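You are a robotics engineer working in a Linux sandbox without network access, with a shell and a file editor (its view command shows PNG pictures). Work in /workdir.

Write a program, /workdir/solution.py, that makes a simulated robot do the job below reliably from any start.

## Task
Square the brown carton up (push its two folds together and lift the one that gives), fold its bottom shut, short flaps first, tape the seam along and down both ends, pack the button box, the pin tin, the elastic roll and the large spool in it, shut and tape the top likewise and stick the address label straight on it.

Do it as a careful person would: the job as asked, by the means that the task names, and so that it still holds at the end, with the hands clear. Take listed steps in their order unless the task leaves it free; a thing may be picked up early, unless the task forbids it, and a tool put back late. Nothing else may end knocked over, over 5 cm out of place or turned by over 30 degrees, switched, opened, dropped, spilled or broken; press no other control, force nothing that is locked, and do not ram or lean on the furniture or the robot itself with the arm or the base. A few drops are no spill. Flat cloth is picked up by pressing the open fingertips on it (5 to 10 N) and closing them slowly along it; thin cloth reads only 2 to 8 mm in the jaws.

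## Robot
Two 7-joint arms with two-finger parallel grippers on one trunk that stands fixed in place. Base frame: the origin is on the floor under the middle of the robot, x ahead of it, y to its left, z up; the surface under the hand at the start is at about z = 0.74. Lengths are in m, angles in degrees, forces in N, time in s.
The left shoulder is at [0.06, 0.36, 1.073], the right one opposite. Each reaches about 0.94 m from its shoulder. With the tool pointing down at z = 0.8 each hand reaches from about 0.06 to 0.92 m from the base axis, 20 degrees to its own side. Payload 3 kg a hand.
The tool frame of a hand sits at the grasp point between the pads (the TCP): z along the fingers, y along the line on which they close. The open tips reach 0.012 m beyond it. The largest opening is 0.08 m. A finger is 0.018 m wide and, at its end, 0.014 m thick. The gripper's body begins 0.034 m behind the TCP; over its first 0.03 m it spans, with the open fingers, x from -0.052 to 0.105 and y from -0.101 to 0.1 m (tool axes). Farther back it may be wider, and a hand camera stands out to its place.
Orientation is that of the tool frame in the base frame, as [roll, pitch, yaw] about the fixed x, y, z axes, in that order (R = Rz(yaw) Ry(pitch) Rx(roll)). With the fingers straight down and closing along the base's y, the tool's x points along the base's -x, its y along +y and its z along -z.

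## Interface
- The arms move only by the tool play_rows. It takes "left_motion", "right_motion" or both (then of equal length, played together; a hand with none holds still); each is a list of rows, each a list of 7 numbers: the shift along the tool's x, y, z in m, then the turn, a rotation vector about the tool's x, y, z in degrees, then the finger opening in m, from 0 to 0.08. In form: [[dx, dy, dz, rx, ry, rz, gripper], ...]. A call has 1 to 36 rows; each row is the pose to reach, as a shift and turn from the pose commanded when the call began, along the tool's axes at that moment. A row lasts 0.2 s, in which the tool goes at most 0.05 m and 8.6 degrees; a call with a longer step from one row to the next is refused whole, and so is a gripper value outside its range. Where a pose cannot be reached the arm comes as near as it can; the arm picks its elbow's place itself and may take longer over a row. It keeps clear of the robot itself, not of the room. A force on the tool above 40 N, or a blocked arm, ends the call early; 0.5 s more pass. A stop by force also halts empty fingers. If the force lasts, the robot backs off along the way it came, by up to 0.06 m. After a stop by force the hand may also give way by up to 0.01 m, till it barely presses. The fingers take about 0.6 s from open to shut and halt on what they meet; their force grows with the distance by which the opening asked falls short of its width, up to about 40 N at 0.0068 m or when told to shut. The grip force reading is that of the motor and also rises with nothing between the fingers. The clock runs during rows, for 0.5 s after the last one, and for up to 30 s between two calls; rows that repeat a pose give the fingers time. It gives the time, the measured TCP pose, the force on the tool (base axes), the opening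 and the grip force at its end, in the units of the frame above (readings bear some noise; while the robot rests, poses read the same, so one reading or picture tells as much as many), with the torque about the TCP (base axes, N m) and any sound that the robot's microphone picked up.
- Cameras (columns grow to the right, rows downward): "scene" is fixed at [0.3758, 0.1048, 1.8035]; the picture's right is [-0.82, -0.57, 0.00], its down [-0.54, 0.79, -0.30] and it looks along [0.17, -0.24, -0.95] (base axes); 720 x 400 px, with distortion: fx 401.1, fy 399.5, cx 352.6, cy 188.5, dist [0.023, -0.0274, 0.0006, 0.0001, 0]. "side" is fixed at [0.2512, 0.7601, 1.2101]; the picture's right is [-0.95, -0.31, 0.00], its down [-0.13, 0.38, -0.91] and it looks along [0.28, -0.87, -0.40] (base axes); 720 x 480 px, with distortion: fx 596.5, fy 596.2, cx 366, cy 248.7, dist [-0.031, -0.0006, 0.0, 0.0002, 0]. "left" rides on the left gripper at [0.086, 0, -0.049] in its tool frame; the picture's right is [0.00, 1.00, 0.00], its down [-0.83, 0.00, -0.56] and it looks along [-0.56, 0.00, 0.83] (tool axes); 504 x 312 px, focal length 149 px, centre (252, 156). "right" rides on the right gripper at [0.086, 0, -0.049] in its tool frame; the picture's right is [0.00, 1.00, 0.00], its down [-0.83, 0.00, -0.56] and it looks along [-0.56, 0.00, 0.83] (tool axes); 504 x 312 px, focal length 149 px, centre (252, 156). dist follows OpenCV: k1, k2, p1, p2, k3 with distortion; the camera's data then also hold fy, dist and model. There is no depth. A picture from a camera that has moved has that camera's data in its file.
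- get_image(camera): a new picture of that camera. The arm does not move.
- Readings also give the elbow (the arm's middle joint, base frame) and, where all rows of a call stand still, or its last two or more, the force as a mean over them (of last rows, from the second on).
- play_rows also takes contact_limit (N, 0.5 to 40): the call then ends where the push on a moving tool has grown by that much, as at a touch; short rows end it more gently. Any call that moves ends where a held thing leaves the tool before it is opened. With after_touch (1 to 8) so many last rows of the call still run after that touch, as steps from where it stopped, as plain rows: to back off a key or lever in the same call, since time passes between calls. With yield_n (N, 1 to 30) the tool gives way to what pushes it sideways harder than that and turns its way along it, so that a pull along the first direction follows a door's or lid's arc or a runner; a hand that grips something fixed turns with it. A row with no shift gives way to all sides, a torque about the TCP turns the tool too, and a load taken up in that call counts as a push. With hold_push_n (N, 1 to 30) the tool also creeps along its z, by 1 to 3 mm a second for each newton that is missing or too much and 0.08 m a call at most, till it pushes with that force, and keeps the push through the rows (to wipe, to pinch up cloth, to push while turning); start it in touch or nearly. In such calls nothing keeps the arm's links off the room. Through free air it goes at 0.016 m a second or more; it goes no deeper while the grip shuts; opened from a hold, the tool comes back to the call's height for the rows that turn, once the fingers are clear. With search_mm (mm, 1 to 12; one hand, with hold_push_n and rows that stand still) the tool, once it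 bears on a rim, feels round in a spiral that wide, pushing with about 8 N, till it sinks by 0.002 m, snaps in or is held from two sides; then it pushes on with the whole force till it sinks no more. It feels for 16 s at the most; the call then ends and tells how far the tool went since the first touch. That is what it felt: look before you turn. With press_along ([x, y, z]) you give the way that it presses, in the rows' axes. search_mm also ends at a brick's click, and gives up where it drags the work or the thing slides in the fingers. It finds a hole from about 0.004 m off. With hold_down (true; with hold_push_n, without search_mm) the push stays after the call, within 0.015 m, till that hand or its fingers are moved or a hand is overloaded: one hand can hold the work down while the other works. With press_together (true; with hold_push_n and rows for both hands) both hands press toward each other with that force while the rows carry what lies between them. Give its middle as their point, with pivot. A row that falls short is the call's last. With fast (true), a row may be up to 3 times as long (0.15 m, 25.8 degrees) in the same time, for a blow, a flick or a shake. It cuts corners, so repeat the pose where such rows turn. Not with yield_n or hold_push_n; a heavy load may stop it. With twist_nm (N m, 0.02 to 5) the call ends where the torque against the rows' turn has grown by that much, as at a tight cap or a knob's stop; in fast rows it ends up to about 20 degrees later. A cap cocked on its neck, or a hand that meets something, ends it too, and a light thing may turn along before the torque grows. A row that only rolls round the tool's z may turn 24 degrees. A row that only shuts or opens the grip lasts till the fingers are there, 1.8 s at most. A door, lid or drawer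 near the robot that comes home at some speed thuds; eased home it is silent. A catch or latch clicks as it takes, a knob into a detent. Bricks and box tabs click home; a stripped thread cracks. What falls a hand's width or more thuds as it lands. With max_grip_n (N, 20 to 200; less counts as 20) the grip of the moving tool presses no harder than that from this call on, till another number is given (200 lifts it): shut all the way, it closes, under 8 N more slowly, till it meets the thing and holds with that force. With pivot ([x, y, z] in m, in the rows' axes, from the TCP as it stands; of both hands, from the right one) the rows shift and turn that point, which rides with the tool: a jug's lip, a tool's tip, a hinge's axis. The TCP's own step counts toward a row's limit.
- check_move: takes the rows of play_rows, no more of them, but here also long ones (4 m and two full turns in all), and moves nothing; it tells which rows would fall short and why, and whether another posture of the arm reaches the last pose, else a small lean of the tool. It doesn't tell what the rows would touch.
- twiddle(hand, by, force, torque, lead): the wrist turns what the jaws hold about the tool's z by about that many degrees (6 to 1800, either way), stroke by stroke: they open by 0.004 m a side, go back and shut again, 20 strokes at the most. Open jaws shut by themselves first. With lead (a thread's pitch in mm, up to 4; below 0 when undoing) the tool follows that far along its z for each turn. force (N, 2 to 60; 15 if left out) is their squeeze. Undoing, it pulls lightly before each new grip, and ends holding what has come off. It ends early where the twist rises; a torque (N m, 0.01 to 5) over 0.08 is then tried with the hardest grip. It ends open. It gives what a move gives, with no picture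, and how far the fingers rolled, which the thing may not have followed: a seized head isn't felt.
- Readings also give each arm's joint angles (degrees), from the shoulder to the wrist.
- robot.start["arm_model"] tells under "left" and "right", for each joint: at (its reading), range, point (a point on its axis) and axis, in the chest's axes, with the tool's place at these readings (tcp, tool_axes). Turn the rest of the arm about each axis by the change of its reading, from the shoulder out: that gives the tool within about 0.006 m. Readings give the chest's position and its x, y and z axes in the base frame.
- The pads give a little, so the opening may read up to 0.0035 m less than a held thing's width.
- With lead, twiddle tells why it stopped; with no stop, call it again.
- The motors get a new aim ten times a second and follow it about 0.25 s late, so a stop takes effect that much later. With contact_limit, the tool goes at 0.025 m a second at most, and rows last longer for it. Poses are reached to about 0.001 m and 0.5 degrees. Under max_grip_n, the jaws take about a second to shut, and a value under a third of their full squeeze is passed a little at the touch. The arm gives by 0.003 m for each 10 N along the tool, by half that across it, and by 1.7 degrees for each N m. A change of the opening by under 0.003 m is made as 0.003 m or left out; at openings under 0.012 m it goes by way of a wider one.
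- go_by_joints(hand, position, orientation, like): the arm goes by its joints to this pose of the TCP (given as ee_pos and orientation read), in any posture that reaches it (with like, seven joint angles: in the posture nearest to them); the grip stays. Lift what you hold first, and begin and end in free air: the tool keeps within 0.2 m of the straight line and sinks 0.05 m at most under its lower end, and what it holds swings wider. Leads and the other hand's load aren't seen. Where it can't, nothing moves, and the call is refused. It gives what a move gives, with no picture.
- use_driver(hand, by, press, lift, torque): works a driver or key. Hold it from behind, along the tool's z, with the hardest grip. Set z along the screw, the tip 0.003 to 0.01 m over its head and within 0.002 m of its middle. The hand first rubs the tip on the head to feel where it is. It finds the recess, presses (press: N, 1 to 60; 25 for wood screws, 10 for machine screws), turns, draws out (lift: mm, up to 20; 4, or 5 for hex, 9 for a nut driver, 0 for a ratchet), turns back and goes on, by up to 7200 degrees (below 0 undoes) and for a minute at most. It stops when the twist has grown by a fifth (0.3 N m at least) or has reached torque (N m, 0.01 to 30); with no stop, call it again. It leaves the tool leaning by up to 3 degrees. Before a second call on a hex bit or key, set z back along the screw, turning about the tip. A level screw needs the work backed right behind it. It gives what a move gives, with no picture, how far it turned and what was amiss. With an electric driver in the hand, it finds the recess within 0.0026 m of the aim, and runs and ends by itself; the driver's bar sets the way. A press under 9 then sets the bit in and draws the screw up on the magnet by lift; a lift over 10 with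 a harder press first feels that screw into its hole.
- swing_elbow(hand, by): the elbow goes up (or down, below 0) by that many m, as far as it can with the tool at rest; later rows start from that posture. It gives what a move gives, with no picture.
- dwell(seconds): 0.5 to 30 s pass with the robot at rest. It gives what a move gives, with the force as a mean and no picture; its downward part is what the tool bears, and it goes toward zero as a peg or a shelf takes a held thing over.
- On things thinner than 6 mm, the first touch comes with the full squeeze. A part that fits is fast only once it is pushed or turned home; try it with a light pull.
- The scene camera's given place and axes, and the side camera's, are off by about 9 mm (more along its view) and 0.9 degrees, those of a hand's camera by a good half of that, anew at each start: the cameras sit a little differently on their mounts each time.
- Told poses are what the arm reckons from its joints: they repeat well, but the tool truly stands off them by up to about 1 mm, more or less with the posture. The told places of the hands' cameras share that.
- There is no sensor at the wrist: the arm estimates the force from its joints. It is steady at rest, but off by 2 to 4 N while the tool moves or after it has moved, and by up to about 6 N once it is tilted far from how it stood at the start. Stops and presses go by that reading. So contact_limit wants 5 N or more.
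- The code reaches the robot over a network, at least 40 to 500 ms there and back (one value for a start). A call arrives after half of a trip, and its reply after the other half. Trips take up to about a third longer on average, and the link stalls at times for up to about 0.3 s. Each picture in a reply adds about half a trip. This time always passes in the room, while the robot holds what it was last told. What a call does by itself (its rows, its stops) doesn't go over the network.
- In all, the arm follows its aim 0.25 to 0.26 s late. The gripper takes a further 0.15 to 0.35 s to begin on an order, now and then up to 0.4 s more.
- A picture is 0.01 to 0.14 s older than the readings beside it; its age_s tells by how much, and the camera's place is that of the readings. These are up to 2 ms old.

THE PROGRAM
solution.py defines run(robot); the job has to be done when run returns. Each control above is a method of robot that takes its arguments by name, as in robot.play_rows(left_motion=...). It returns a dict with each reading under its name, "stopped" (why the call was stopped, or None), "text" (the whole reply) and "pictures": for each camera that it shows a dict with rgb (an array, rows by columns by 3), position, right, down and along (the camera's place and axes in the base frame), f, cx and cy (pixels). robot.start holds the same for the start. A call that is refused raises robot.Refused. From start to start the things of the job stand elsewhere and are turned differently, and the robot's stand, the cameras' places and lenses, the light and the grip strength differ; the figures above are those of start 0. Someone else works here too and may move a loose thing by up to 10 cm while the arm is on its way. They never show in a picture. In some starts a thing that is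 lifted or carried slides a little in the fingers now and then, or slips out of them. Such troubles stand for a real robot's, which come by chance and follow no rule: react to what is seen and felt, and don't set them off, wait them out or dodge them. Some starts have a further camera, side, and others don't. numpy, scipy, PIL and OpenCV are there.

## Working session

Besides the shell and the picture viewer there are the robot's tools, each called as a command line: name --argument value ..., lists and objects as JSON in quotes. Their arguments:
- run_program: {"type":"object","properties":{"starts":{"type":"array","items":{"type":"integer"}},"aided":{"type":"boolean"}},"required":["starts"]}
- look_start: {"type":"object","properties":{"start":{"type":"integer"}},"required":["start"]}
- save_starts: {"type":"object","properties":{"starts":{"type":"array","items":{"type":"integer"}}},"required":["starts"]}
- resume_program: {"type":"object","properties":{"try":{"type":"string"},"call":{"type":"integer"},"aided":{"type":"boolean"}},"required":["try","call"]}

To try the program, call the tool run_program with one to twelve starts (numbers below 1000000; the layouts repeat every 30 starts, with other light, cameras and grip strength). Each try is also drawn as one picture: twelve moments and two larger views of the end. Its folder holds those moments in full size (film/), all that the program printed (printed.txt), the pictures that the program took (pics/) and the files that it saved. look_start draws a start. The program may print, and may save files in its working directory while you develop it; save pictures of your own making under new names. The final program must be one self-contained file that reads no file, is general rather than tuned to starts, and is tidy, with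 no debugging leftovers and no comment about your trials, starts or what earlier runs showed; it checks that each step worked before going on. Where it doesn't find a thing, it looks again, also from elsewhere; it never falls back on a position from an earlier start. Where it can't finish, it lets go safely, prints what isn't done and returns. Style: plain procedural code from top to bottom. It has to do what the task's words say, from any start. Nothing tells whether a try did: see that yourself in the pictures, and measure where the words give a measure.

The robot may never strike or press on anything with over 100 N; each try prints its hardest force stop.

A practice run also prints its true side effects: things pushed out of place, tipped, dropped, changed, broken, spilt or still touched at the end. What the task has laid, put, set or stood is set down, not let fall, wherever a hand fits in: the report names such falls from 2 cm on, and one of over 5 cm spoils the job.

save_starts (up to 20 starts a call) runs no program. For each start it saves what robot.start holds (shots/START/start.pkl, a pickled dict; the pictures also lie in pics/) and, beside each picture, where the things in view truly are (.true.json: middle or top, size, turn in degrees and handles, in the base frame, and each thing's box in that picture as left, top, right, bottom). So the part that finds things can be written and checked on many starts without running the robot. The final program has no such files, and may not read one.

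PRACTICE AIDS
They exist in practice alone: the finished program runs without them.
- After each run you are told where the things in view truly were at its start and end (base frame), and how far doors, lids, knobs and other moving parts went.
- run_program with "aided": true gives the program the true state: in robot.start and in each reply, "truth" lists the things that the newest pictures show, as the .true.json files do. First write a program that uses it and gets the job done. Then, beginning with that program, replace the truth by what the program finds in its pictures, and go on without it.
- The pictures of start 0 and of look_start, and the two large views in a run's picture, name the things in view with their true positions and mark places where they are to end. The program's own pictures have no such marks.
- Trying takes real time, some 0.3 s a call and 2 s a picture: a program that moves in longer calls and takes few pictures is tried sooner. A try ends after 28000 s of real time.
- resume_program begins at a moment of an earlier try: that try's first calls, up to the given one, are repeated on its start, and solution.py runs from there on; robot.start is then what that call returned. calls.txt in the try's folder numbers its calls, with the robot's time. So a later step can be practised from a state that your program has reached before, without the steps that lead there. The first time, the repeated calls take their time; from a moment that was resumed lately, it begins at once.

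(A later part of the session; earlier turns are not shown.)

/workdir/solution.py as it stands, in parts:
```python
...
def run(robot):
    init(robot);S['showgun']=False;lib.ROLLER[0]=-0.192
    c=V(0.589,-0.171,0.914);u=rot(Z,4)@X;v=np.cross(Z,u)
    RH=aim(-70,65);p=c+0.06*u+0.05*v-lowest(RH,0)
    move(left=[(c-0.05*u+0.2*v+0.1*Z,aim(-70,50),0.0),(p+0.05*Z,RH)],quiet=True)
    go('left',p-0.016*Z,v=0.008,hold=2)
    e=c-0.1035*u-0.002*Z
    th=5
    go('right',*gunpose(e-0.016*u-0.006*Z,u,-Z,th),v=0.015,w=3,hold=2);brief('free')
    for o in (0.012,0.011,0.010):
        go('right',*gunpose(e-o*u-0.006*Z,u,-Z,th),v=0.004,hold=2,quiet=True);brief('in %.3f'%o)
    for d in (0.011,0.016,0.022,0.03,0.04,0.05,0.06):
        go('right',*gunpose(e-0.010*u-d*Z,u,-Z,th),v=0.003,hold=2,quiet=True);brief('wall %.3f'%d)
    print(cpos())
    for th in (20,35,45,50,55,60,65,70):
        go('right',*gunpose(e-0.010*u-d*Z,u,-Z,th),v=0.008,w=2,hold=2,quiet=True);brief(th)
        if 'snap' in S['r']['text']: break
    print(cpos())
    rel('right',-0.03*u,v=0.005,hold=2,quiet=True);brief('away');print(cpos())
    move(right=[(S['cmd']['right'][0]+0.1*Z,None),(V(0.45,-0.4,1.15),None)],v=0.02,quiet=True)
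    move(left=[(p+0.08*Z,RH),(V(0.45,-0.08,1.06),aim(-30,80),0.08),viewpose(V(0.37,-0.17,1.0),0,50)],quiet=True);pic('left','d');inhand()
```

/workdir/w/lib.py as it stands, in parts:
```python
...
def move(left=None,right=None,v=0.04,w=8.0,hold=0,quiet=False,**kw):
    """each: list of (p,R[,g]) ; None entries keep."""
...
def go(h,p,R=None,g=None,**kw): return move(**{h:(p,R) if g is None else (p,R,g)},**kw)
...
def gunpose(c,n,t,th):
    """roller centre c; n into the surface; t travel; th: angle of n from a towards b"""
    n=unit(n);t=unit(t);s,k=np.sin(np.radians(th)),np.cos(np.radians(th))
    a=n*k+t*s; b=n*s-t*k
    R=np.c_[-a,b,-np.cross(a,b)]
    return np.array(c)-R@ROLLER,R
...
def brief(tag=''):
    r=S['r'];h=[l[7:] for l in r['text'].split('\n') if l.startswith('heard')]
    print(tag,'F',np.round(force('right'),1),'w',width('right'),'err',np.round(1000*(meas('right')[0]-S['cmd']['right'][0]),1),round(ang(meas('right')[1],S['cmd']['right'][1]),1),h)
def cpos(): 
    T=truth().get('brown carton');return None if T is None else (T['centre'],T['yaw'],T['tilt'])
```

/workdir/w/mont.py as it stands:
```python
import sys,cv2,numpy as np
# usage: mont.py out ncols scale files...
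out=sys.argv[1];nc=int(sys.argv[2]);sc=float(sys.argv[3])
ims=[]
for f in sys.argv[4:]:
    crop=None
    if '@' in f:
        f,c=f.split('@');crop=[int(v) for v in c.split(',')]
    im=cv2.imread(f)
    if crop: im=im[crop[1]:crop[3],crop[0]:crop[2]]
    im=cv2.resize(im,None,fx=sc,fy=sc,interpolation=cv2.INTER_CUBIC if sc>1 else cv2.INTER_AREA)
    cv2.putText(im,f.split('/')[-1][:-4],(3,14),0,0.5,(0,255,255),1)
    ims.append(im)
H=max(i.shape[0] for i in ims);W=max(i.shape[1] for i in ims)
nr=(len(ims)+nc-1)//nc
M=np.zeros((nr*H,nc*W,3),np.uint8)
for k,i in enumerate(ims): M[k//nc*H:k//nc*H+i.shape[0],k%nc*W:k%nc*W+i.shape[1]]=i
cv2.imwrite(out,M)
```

resume_program --try "045_start0" --call 214 --aided true

```text
start 0: the program ran to its end; ended at 418 s after 22 calls; force stops 0; side effects: np gun is still touched; picture: runs/047_start0/film.png
truly, at the start (base frame, m): brown carton middle [0.58, -0.15, 0.742], turned -90.0 degrees; button box middle [0.453, 0.183, 0.76], turned -11.0 degrees; brown carton inside top [0.535, -0.15, 0.813], turned -90.0 degrees; pin tin middle [0.554, 0.158, 0.758], turned -19.0 degrees; elastic roll middle [0.474, 0.268, 0.76], turned -14.0 degrees; large spool middle [0.575, 0.244, 0.776], turned -14.0 degrees; address label middle [0.719, 0.07, 0.815], turned -90.0 degrees; notions board middle [0.514, 0.213, 0.744], turned -14.0 degrees; grey cardigan middle [0.745, 0.309, 0.768], its own corners (two of the hem, then the upper outer ends) [[0.753, 0.383, 0.743], [0.815, 0.23, 0.743], [0.744, 0.255, 0.745], [0.688, 0.311, 0.742]], the middle of its top edge [0.802, 0.337, 0.742], 16% lying open; brown carton back top flap middle [0.666, -0.29, 0.751], turned to 0.0 degrees (shut 90.0, open 0.0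); brown carton back wall middle [0.58, -0.29, 0.751], turned to 178.0 degrees (shut 90.0, open 0.0); brown carton back bottom flap middle [0.494, -0.29, 0.751], turned to 0.0 degrees (shut 90.0, open 0.0); label feeder middle [0.745, 0.07, 0.777], turned -90.0 degrees; brown carton front top flap middle [0.666, -0.15, 0.742], turned to 0.0 degrees (shut 90.0, open 0.0); brown carton left top flap middle [0.662, -0.12, 0.748], turned to 0.0 degrees (shut 90.0, open 0.0); brown carton left wall middle [0.58, -0.12, 0.748], turned to 2.0 degrees (shut 90.0, open 0.0)
truly, at the end (base frame, m): brown carton middle [0.584, -0.098, 0.861], turned -176.0 degrees; button box middle [0.453, 0.183, 0.76], turned -11.0 degrees; brown carton inside top [0.589, -0.17, 0.906], turned -176.0 degrees; pin tin middle [0.554, 0.158, 0.758], turned -19.0 degrees; elastic roll middle [0.474, 0.268, 0.76], turned -14.0 degrees; large spool middle [0.575, 0.244, 0.776], turned -14.0 degrees; address label middle [0.719, 0.071, 0.815], turned -90.0 degrees; red tape gun middle [0.493, -0.395, 1.123], turned 4.0 degrees; brown carton right wall middle [0.487, -0.177, 0.861], turned to 89.5 degrees (shut 90.0, open 0.0); brown carton right bottom flap middle [0.523, -0.175, 0.908], turned to 90.0 degrees (shut 90.0, open 0.0); brown carton right top flap middle [0.487, -0.177, 0.779], turned to -0.0 degrees (shut 90.0, open 0.0); brown carton front bottom flap middle [0.587, -0.134, 0.912], turned to 90.3 degrees (shut 90.0, open 0.0); brown carton back bottom flap middle [0.591, -0.206, 0.912], turned to 89.9 degrees (shut 90.0, open 0.0); brown carton back wall middle [0.594, -0.241, 0.861], turned to 90.5 degrees (shut 90.0, open 0.0); brown carton front top flap middle [0.585, -0.099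, 0.775], turned to 1.4 degrees (shut 90.0, open 0.0); brown carton back top flap middle [0.594, -0.241, 0.775], turned to 1.3 degrees (shut 90.0, open 0.0)
truly, parts that move: brown carton back top flap turns from 90 (shut) to 0 (open) degrees: 0 at the start, 0 to 1.3 on the way, 1.3 at the end; brown carton back wall turns from 90 (shut) to 0 (open) degrees: 178 at the start, 90.4 to 178 on the way, 90.5 at the end; brown carton back bottom flap turns from 90 (shut) to 0 (open) degrees: 0 at the start, 0 to 90.2 on the way, 89.9 at the end; brown carton front top flap turns from 90 (shut) to 0 (open) degrees: 0 at the start, 0 to 1.4 on the way, 1.4 at the end; brown carton left top flap turns from 90 (shut) to 0 (open) degrees: 0 at the start, 0 to 0 on the way, 0 at the end; brown carton left wall turns from 90 (shut) to 0 (open) degrees: 2 at the start, 2 to 2 on the way, 2 at the end; brown carton right wall turns from 90 (shut) to 0 (open) degrees: 89.6 at the start, 89.5 to 89.6 on the way, 89.5 at the end; brown carton right bottom flap turns from 90 (shut) to 0 (open) degrees: 89.9 at the start, 89.9 to 90 on the way, 90 at the end
restored state of t= 373.0 now 373.1
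t=379.9 L p=[ 0.6469 -0.1213  0.9281] err=15.5mm/0.7 F=[-2.3  0.  23.8] w=0.0 j=[ -13   67   69   89  -64   45 -184]
t=382.8 R p=[ 0.2801 -0.1913  0.9558] err=2.3mm/0.5 F=[0.3 2.2 0.4] w=0.0218 j=[  4  -6 -14 173  76  92 -71]
free F [0.3 2.2 0.4] w 0.0218 err [-1.8  1.2 -0.8] 0.5 []
in 0.012 F [0.8 0.9 0.4] w 0.0218 err [-1.8  1.7 -0.4] 0.5 []
in 0.011 F [0.4 1.8 0.5] w 0.0218 err [-1.3  1.1 -0.2] 0.5 []
in 0.010 F [-0.2  1.3  0.5] w 0.0218 err [-1.3  0.8 -0.7] 0.5 []
wall 0.011 F [-0.2  1.4  2.1] w 0.0218 err [-1.3  1.7 -0.1] 0.5 []
wall 0.016 F [0.  0.5 1.6] w 0.0218 err [-1.2  1.3 -0.5] 0.5 []
wall 0.022 F [ 0.6 -0.3 -0.7] w 0.0218 err [-1.3  1.  -0.2] 0.5 []
wall 0.030 F [0.  1.8 0.4] w 0.0218 err [-1.9  1.1 -0. ] 0.5 []
wall 0.040 F [-0.1  0.5 -0.1] w 0.0218 err [-1.4  1.6 -0.2] 0.5 []
wall 0.050 F [-0.8  0.8  0.8] w 0.0218 err [-1.8  1.7 -0.3] 0.5 []
wall 0.060 F [-0.1  2.2 -0.3] w 0.0218 err [-1.3  1.3 -0.8] 0.5 []
([0.584, -0.099, 0.861], -176.0, 90)
20 F [-0.7  0.6 -0.4] w 0.0218 err [-1.5  0.8 -0.3] 0.2 []
35 F [-2.1  0.1 -2. ] w 0.0218 err [-1.9  1.3 -1.4] 0.4 []
45 F [-1.4  1.3 -0.9] w 0.0218 err [-1.7  1.1 -0.9] 0.6 []
50 F [-2.6  0.3 -0.8] w 0.0218 err [-2.2  1.2 -0.7] 0.7 ['snap']
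([0.585, -0.099, 0.861], -176.0, 90)
away F [-0.5  1.3 -1.2] w 0.0218 err [-1.4  1.4 -1. ] 0.3 []
([0.585, -0.099, 0.861], -176.0, 90)
 centre [-0.0484  0.0175  0.001 ] handle [ 0.0446  0.0001 -0.0003] w 0.0218 40.2 tq [ 0.209  -0.2472  0.5625]
```

```bash
cd /workdir; r=runs/047_start0; python w/mont.py w/a.png 1 2.2 $r/d.png; tail -23 $r/calls.txt | tr '\n' ';'
```

```text
214 373.1 s get_image;215 377.1 s play_rows;216 379.9 s play_rows;217 382.8 s play_rows;218 384.0 s play_rows;219 385.2 s play_rows;220 386.4 s play_rows;221 387.9 s play_rows;222 389.3 s play_rows;223 390.7 s play_rows;224 392.4 s play_rows;225 394.2 s play_rows;226 396.0 s play_rows;227 397.8 s play_rows;228 400.4 s play_rows;229 403.1 s play_rows;230 405.1 s play_rows;231 406.7 s play_rows;232 408.9 s play_rows;233 413.0 s play_rows;234 418.0 s play_rows;235 418.1 s get_image;236 418.3 s get_image;
```

View /workdir/w/a.png

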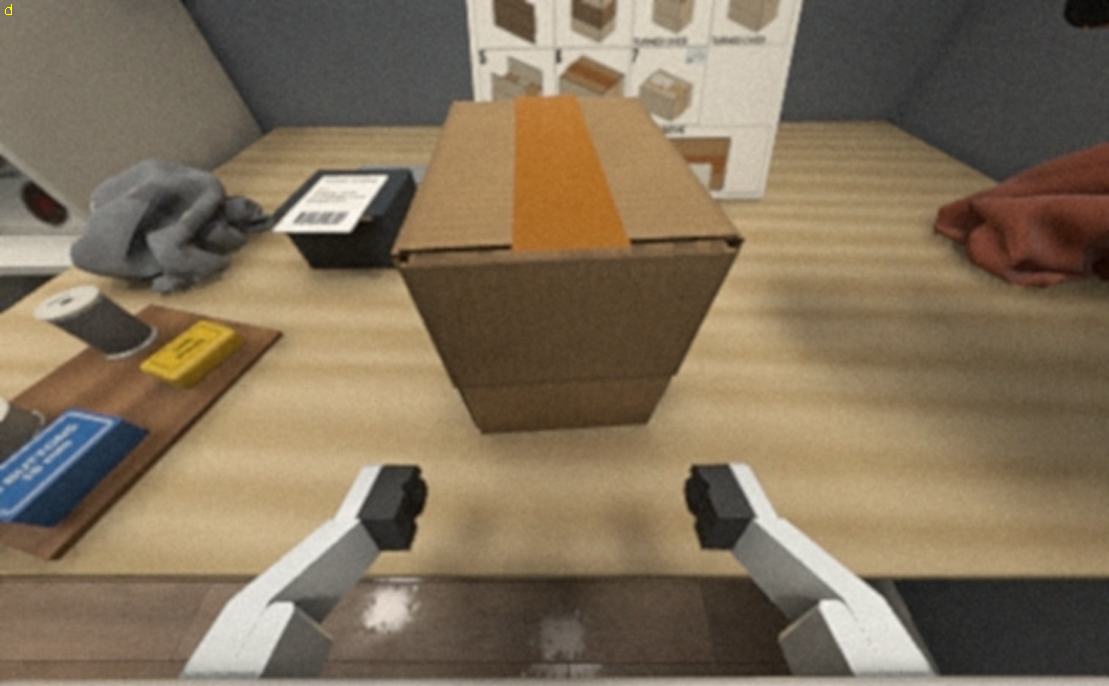

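```bash
cd /workdir; python - <<'E'
s=open('solution.py').read()
a=s.index("    move(left=[(c-0.05");b=s.index("    print(cpos())\n    for th")
s=s[:a]+'''    e=c-0.1035*u-0.002*Z
    th=5
    for o in (0.009,0.008,0.007,0.006):
        go('right',*gunpose(e-o*u-0.006*Z,u,-Z,th),v=0.004,hold=2,quiet=True);brief('in %.3f'%o)
    for d in (0.011,0.016,0.022,0.03,0.04,0.05,0.06):
        go('right',*gunpose(e-o*u-d*Z,u,-Z,th),v=0.003,hold=2,quiet=True);brief('wall %.3f'%d)
'''+s[b:].replace("e-0.010*u","e-(o+0.002)*u").replace("(20,35,45,50,55","(20,35,42,46,50,55")
open('solution.py','w').write(s)
E
```

```text
(no output)
```

resume_program --try "047_start0" --call 220 --aided true

```text
start 0: the program ran to its end; ended at 424 s after 21 calls; force stops 0; side effects: np gun is still touched; picture: runs/048_start0/film.png
truly, at the start (base frame, m): brown carton middle [0.58, -0.15, 0.742], turned -90.0 degrees; button box middle [0.453, 0.183, 0.76], turned -11.0 degrees; brown carton inside top [0.535, -0.15, 0.813], turned -90.0 degrees; pin tin middle [0.554, 0.158, 0.758], turned -19.0 degrees; elastic roll middle [0.474, 0.268, 0.76], turned -14.0 degrees; large spool middle [0.575, 0.244, 0.776], turned -14.0 degrees; address label middle [0.719, 0.07, 0.815], turned -90.0 degrees; notions board middle [0.514, 0.213, 0.744], turned -14.0 degrees; grey cardigan middle [0.745, 0.309, 0.768], its own corners (two of the hem, then the upper outer ends) [[0.753, 0.383, 0.743], [0.815, 0.23, 0.743], [0.744, 0.255, 0.745], [0.688, 0.311, 0.742]], the middle of its top edge [0.802, 0.337, 0.742], 16% lying open; brown carton back top flap middle [0.666, -0.29, 0.751], turned to 0.0 degrees (shut 90.0, open 0.0); brown carton back wall middle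 [0.58, -0.29, 0.751], turned to 178.0 degrees (shut 90.0, open 0.0); brown carton back bottom flap middle [0.494, -0.29, 0.751], turned to 0.0 degrees (shut 90.0, open 0.0); label feeder middle [0.745, 0.07, 0.777], turned -90.0 degrees; brown carton front top flap middle [0.666, -0.15, 0.742], turned to 0.0 degrees (shut 90.0, open 0.0); brown carton left top flap middle [0.662, -0.12, 0.748], turned to 0.0 degrees (shut 90.0, open 0.0); brown carton left wall middle [0.58, -0.12, 0.748], turned to 2.0 degrees (shut 90.0, open 0.0)
truly, at the end (base frame, m): brown carton middle [0.585, -0.099, 0.861], turned -175.0 degrees; button box middle [0.453, 0.183, 0.76], turned -11.0 degrees; brown carton inside top [0.591, -0.171, 0.906], turned -175.0 degrees; pin tin middle [0.554, 0.158, 0.758], turned -19.0 degrees; elastic roll middle [0.474, 0.268, 0.76], turned -14.0 degrees; large spool middle [0.575, 0.244, 0.776], turned -14.0 degrees; address label middle [0.719, 0.071, 0.815], turned -90.0 degrees; red tape gun middle [0.493, -0.396, 1.123], turned 4.0 degrees; brown carton right wall middle [0.489, -0.18, 0.861], turned to 89.6 degrees (shut 90.0, open 0.0); brown carton right bottom flap middle [0.525, -0.177, 0.908], turned to 90.0 degrees (shut 90.0, open 0.0); brown carton right top flap middle [0.489, -0.18, 0.779], turned to -0.0 degrees (shut 90.0, open 0.0); brown carton front bottom flap middle [0.588, -0.135, 0.912], turned to 90.3 degrees (shut 90.0, open 0.0); brown carton back bottom flap middle [0.593, -0.207, 0.912], turned to 89.9 degrees (shut 90.0, open 0.0); brown carton back wall middle [0.596, -0.242, 0.861], turned to 90.4 degrees (shut 90.0, open 0.0); brown carton front top flap middle [0.585, -0.1, 0.775], turned to 1.6 degrees (shut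 90.0, open 0.0); brown carton back top flap middle [0.596, -0.242, 0.775], turned to 1.0 degrees (shut 90.0, open 0.0)
truly, parts that move: brown carton back top flap turns from 90 (shut) to 0 (open) degrees: 0 at the start, 0 to 1 on the way, 1 at the end; brown carton back wall turns from 90 (shut) to 0 (open) degrees: 178 at the start, 90.4 to 178 on the way, 90.4 at the end; brown carton back bottom flap turns from 90 (shut) to 0 (open) degrees: 0 at the start, 0 to 90.2 on the way, 89.9 at the end; brown carton front top flap turns from 90 (shut) to 0 (open) degrees: 0 at the start, 0 to 1.6 on the way, 1.6 at the end; brown carton left top flap turns from 90 (shut) to 0 (open) degrees: 0 at the start, 0 to 0 on the way, 0 at the end; brown carton left wall turns from 90 (shut) to 0 (open) degrees: 2 at the start, 2 to 2 on the way, 2 at the end; brown carton right wall turns from 90 (shut) to 0 (open) degrees: 89.6 at the start, 89.6 to 89.6 on the way, 89.6 at the end; brown carton right bottom flap turns from 90 (shut) to 0 (open) degrees: 89.9 at the start, 89.9 to 90 on the way, 90 at the end
restored state of t= 386.4 now 386.4
in 0.009 F [-4.   1.2  0.7] w 0.0218 err [-1.6  1.1 -0.7] 0.4 []
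in 0.008 F [-4.   1.   0.6] w 0.0218 err [-2.5  1.  -0.7] 0.4 []
in 0.007 F [-4.7  1.1  1.5] w 0.0218 err [-2.6  1.1 -0.5] 0.6 ['rip']
in 0.006 F [-6.7  0.8  1.3] w 0.0218 err [-3.   0.9 -0.3] 0.5 []
wall 0.011 F [-5.9  1.4  1.1] w 0.0218 err [-3.2  1.4  0.1] 0.5 []
wall 0.016 F [-3.4  0.4  0.7] w 0.0218 err [-2.8  1.  -0.2] 0.3 []
wall 0.022 F [-6.   0.9  0.1] w 0.0218 err [-2.9  1.6  0.1] 0.3 ['rip']
wall 0.030 F [-3.7  0.2  1.7] w 0.0218 err [-2.8  1.6 -0. ] 0.3 []
wall 0.040 F [-4.4  1.3  0.6] w 0.0218 err [-2.9  1.4 -0.8] 0.2 ['rip']
wall 0.050 F [-5.8  0.3  1.6] w 0.0218 err [-2.9  1.2 -0.4] 0.2 []
wall 0.060 F [-3.3  2.3 -1.4] w 0.0218 err [-2.8  1.1 -0.9] 0.3 []
([0.585, -0.1, 0.861], -175.0, 90)
20 F [-0.8  2.4  0.1] w 0.0218 err [-1.4  0.9 -0.7] 0.2 []
35 F [-1.3  0.8  0.6] w 0.0218 err [-1.6  1.3 -0.5] 0.4 []
42 F [-3.8  1.1  0.6] w 0.0218 err [-1.7  1.5 -0.4] 0.5 []
46 F [-2.4  0.8 -1.7] w 0.0218 err [-2.1  1.1 -0.7] 0.4 []
50 F [-3.  -0.3 -1.2] w 0.0218 err [-1.9  1.3 -0.5] 0.6 ['snap']
([0.585, -0.1, 0.861], -175.0, 90)
away F [ 1.8  0.9 -0.1] w 0.0218 err [-1.2  1.4 -0.6] 0.2 []
([0.585, -0.1, 0.861], -175.0, 90)
 centre [-0.0483  0.0173  0.0001] handle [ 0.0447 -0.0002  0.0002] w 0.0218 39.7 tq [ 0.1241 -0.2413  0.6601]
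```

```bash
cd /workdir; ls; ls runs | tail -10; cat w/lib.py; cat solution.py
```

```text
pics
runs
shots
solution.py
start0
w
039_start0
040_start0
041_start0
042_start0
043_start0
044_start0
045_start0
046_start0
047_start0
048_start0
import numpy as np, json, os, sys, time, pickle, cv2
from scipy.spatial.transform import Rotation as Rot
np.set_printoptions(precision=4,suppress=True,linewidth=200)
X,Y,Z=np.eye(3)
S={'cmd':{},'g':{},'n':0}
def V(*a): return np.array(a,float)
def unit(v): v=np.array(v,float); return v/np.linalg.norm(v)
def rot(ax,deg): return Rot.from_rotvec(unit(ax)*np.radians(deg)).as_matrix()
def frame(z,x):
    z=unit(z);x=np.array(x,float);x=unit(x-z*(x@z))
    return np.c_[x,np.cross(z,x),z]
def down(yaw=0): return rot(Z,yaw)@frame(-Z,-X)
def meas(h):
    r=S['r']; return np.array(r[h+'_ee_pos']), Rot.from_euler('xyz',r[h+'_orientation'],degrees=True).as_matrix()
def force(h): return np.array(S['r'][h+'_force'])
def width(h): return S['r'][h+'_width']
def init(robot):
    S['robot']=robot;S['r']=robot.start
    if 'left_ee_pos' not in S['r']: S['r']=robot.dwell(seconds=0.5)
    for h in('left','right'):
        S['cmd'][h]=meas(h);S['g'][h]=0.08 if width(h)>0.078 else 0.0
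    import glob
    if robot.start.get('time',1)>0:
        t=S['r']['time']
        fs=[f for f in glob.glob('/workdir/w/states/*.pkl') if 0<=t-float(os.path.basename(f).split('_')[0])+0.05<40]
        best=None
        for f in fs:
            d=pickle.load(open(f,'rb'))
            e=max(np.linalg.norm(d['at'][h]-meas(h)[0]) for h in('left','right'))
            if e<0.0012 and (best is None or (d['t'],os.path.getmtime(f))>best[0]): best=((d['t'],os.path.getmtime(f)),d)
        if best: S.update(best[1]['S']);print('restored state of t=',best[0][0],'now',t)
def key(a=True): return '/workdir/w/states/%.1f_%d.pkl'%(S['r']['time'],os.getpid())
def save():
    pickle.dump({'t':S['r']['time'],'at':{h:meas(h)[0] for h in('left','right')},'S':{k:v for k,v in S.items() if k not in('robot','r')}},open(key(),'wb'))
def sync(h): S['cmd'][h]=meas(h)
def ang(A,B): return np.degrees(Rot.from_matrix(A.T@B).magnitude())
def lerp(a,b,t):
    return (a[0]+(b[0]-a[0])*t, a[1]@Rot.from_rotvec(Rot.from_matrix(a[1].T@b[1]).as_rotvec()*t).as_matrix())
def move(left=None,right=None,v=0.04,w=8.0,hold=0,quiet=False,**kw):
    """each: list of (p,R[,g]) ; None entries keep."""
    paths={h:(p if isinstance(p,list) else [p]) for h,p in(('left',left),('right',right)) if p is not None}
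    n=max(len(p) for p in paths.values())
    cur={h:S['cmd'][h] for h in paths}; g={h:S['g'][h] for h in paths}
    rows={h:[] for h in paths}
    for i in range(n):
        nxt={};k=1
        for h,p in paths.items():
            q=p[min(i,len(p)-1)]
            nxt[h]=(cur[h][0] if q[0] is None else np.array(q[0],float),cur[h][1] if q[1] is None else q[1])
            if len(q)>2: g[h]=q[2]
            k=max(k,int(np.ceil(np.linalg.norm(nxt[h][0]-cur[h][0])/v-1e-6)),int(np.ceil(ang(cur[h][1],nxt[h][1])/w-1e-6)))
        for h in paths:
            rows[h]+=[lerp(cur[h],nxt[h],j/k)+(g[h],) for j in range(1,k+1)]
        cur=nxt
    for h in paths: rows[h]+=[rows[h][-1]]*hold
    N=len(next(iter(rows.values())));i=0
    while i<N:
        j=i+1
        while j<N and j-i<36 and all(ang(S['cmd'][h][1],rows[h][j][1])<170 for h in paths): j+=1
        a={}
        for h in paths:
            p0,R0=S['cmd'][h]
            a[h+'_motion']=[[float(x) for x in list(R0.T@(p-p0))+list(np.degrees(Rot.from_matrix(R0.T@R).as_rotvec()))+[gg]] for p,R,gg in rows[h][i:j]]
        r=S['r']=S['robot'].play_rows(**a,**kw)
        for h in paths:
            S['cmd'][h]=rows[h][j-1][:2];S['g'][h]=rows[h][j-1][2]
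            e=np.linalg.norm(meas(h)[0]-S['cmd'][h][0]);ea=ang(meas(h)[1],S['cmd'][h][1])
            if r['stopped'] or 'hold_push_n' in kw or 'yield_n' in kw or e>0.012 or ea>6: sync(h)
            if not quiet: print(f"t={r['time']:.1f} {h[0].upper()} p={meas(h)[0]} err={e*1000:.1f}mm/{ea:.1f} F={force(h)} w={width(h)} j={np.round(r[h+'_joint angles']).astype(int)}")
        ex=[l for l in r['text'].split('\n') if not l.startswith(('stops so far','time','left_','right_','chest','left joints','right joints'))]
        if r['stopped'] or (ex and not (quiet and len(ex)==1 and ex[0].startswith('heard'))): print('   !!',' | '.join(ex)[:260])
        save()
        if r['stopped']: return r
        i=j
    return r
def grip(h,g,hold=3,**kw): return move(**{h:(None,None,g)},hold=hold,**kw)
def rel(h,d,**kw): return move(**{h:(S['cmd'][h][0]+np.array(d,float),None)},**kw)
def go(h,p,R=None,g=None,**kw): return move(**{h:(p,R) if g is None else (p,R,g)},**kw)
def joints(h,p,R,like=None):
    kw={} if like is None else {'like':[float(x) for x in like]}
    r=S['r']=S['robot'].go_by_joints(hand=h,position=[float(x) for x in p],orientation=[float(x) for x in Rot.from_matrix(R).as_euler('xyz',degrees=True)],**kw)
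    sync(h);print(f"t={r['time']:.1f} {h[0].upper()} byjoints p={meas(h)[0]} j={np.round(r[h+'_joint angles']).astype(int)}",r['stopped'])
    save();return r
def dwell(s):
    S['r']=S['robot'].dwell(seconds=s); return S['r']
def pic(cam,name=None):
    r=S['robot'].get_image(camera=cam);p=r['pictures'][cam]
    if 'truth' in r: S['r']['truth']=r['truth']
    if name:
        cv2.imwrite(name+'.png',p['rgb'][:,:,::-1]);pickle.dump((p,r.get('truth')),open(name+'.pkl','wb'))
    return p
def truth(): return {t['name']:t for t in S['r'].get('truth',[])}
def show(tag='',full=False):
    T=truth();o=[]
    for n,t in T.items():
        if n=='brown carton': o.insert(0,f"C {t['centre']} yaw {t['yaw']} tilt {t['tilt']}")
        elif 'now' in t: o.append({'wall':'W','bottom':'B','top':'T'}[n.split()[3]]+n.split()[2][0]+f"={t['now']:.0f}")
        elif 'tape gun' in n:
            if S.get('showgun'): o.append(f"gun {t['centre']} yaw {t['yaw']} tilt {t['tilt']} h {t['handles'][0]}")
        elif 'tape' in n: o.append(f"{n} {({k:v for k,v in t.items() if k not in('name','box')})}")
    print('TRUTH',tag,' '.join(o[:1]+sorted(o[1:])))
    if full: print(T)
def ray(p,uv):
    uv=np.array(uv,float).reshape(-1,1,2)
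    K=np.array([[p['f'],0,p['cx']],[0,p.get('fy',p['f']),p['cy']],[0,0,1]])
    n=cv2.undistortPoints(uv,K,np.array(p.get('dist',[0]*5),float)).reshape(-1,2)
    return n[:,:1]*np.array(p['right'])+n[:,1:]*np.array(p['down'])+np.array(p['along'])
def onz(p,uv,z):
    d=ray(p,uv);o=np.array(p['position']);return o+d*((z-o[2])/d[:,2:])
def proj(p,P):
    P=np.array(P,float);q=(P.reshape(-1,3)-np.array(p['position']))@np.array([p['right'],p['down'],p['along']]).T
    x,y=q[:,0]/q[:,2],q[:,1]/q[:,2]
    k1,k2,p1,p2,k3=p.get('dist',[0]*5);r2=np.minimum(x*x+y*y,4);s=1+k1*r2+k2*r2*r2+k3*r2**3
    u=(x*s+2*p1*x*y+p2*(r2+2*x*x))*p['f']+p['cx'];v=(y*s+p1*(r2+2*y*y)+2*p2*x*y)*p.get('fy',p['f'])+p['cy']
    u[q[:,2]<=0.005]=-1e4
    return np.c_[u,v].reshape(P.shape[:-1]+(2,))
def load(f):
    p=json.load(open(f+'.json'));p['rgb']=cv2.imread(f+'.png')[:,:,::-1];return p
def ortho(p,o,a,b,na,nb,res):
    """rows along a, cols along b"""
    A,B=np.meshgrid(np.arange(na),np.arange(nb),indexing='ij')
    uv=proj(p,np.array(o)+A[...,None]*res*np.array(a)+B[...,None]*res*np.array(b)).astype(np.float32)
    return cv2.remap(np.ascontiguousarray(p['rgb']),uv[...,0],uv[...,1],cv2.INTER_CUBIC)
ROLLER=V(-0.197,-0.034,0.0)  # in tool axes
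def gunpose(c,n,t,th):
    """roller centre c; n into the surface; t travel; th: angle of n from a towards b"""
    n=unit(n);t=unit(t);s,k=np.sin(np.radians(th)),np.cos(np.radians(th))
    a=n*k+t*s; b=n*s-t*k
    R=np.c_[-a,b,-np.cross(a,b)]
    return np.array(c)-R@ROLLER,R
def hold_poses(c,u,az,half,off,al=50,open_=0.04):
    """both hands on the short walls; c centre, u long axis (to the left), az azimuth about u, off contact offset along mid-up"""
    up=rot(u,az)@Z;out={}
    for h,s in(('left',1),('right',-1)):
        z=-s*u*np.cos(np.radians(al))-up*np.sin(np.radians(al))
        R=frame(z,up)
        tip=c+off+s*u*half
        out[h]=(tip-R@V(0.009,0,0.012),R,open_)
    return out
TIPS=np.array([[sx*0.009,sy*0.014,0.012] for sx in(1,-1) for sy in(1,-1)])
def on_flap(hinge,out,gam,r,R,gap=0.0):
    """TCP so that the closed fingertip touches the outer face of a flap turned in by gam, r from its hinge"""
    s,c=np.sin(np.radians(gam)),np.cos(np.radians(gam))
    d=Z*c-out*s;n=out*c+Z*s
    P=TIPS@R.T
    return hinge+d*(r-P.mean(0)@d)+n*(0.00175+gap-(P@n).min())
def aim(az,el):
    """tool pointing to azimuth az, el below the horizon, camera up"""
    return rot(Z,az)@rot(Y,el)@frame(X,Z)
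def lowest(R,g):
    P=np.array([[sx*0.009,sy*(g/2+0.014),0.012] for sx in(1,-1) for sy in(1,-1)])@R.T
    return P[P[:,2]<P[:,2].min()+1e-4].mean(0)
def inhand(tag=''):
    pic('right');T=truth().get('red tape gun');p,R=meas('right')
    if T is None: print(tag,'no gun in truth, w',width('right'));return
    print(tag,'centre',R.T@(V(*T['centre'])-p),'handle',R.T@(V(*T['handles'][0])-p),'w',width('right'),S['r']['right_finger_force'],'tq',R.T@V(*S['r']['right_ft_torque']))
CAM=V(0.086,0,-0.049);CAMDIR=V(-0.56,0,0.83)
def viewpose(eye,az,el):
    """hand pose with its camera at eye, looking toward az, el below the horizon"""
    R=aim(az,el-34);return np.array(eye)-R@CAM,R
def brief(tag=''):
    r=S['r'];h=[l[7:] for l in r['text'].split('\n') if l.startswith('heard')]
    print(tag,'F',np.round(force('right'),1),'w',width('right'),'err',np.round(1000*(meas('right')[0]-S['cmd']['right'][0]),1),round(ang(meas('right')[1],S['cmd']['right'][1]),1),h)
def cpos(): 
    T=truth().get('brown carton');return None if T is None else (T['centre'],T['yaw'],T['tilt'])
import sys;sys.path.insert(0,'/workdir/w')
from lib import *
import lib
def run(robot):
    init(robot);S['showgun']=False;lib.ROLLER[0]=-0.192
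    c=V(0.589,-0.171,0.914);u=rot(Z,4)@X;v=np.cross(Z,u)
    RH=aim(-70,65);p=c+0.06*u+0.05*v-lowest(RH,0)
    e=c-0.1035*u-0.002*Z
    th=5
    for o in (0.009,0.008,0.007,0.006):
        go('right',*gunpose(e-o*u-0.006*Z,u,-Z,th),v=0.004,hold=2,quiet=True);brief('in %.3f'%o)
    for d in (0.011,0.016,0.022,0.03,0.04,0.05,0.06):
        go('right',*gunpose(e-o*u-d*Z,u,-Z,th),v=0.003,hold=2,quiet=True);brief('wall %.3f'%d)
    print(cpos())
    for th in (20,35,42,46,50,55,60,65,70):
        go('right',*gunpose(e-(o+0.002)*u-d*Z,u,-Z,th),v=0.008,w=2,hold=2,quiet=True);brief(th)
        if 'snap' in S['r']['text']: break
    print(cpos())
    rel('right',-0.03*u,v=0.005,hold=2,quiet=True);brief('away');print(cpos())
    move(right=[(S['cmd']['right'][0]+0.1*Z,None),(V(0.45,-0.4,1.15),None)],v=0.02,quiet=True)
    move(left=[(p+0.08*Z,RH),(V(0.45,-0.08,1.06),aim(-30,80),0.08),viewpose(V(0.37,-0.17,1.0),0,50)],quiet=True);pic('left','d');inhand()
```

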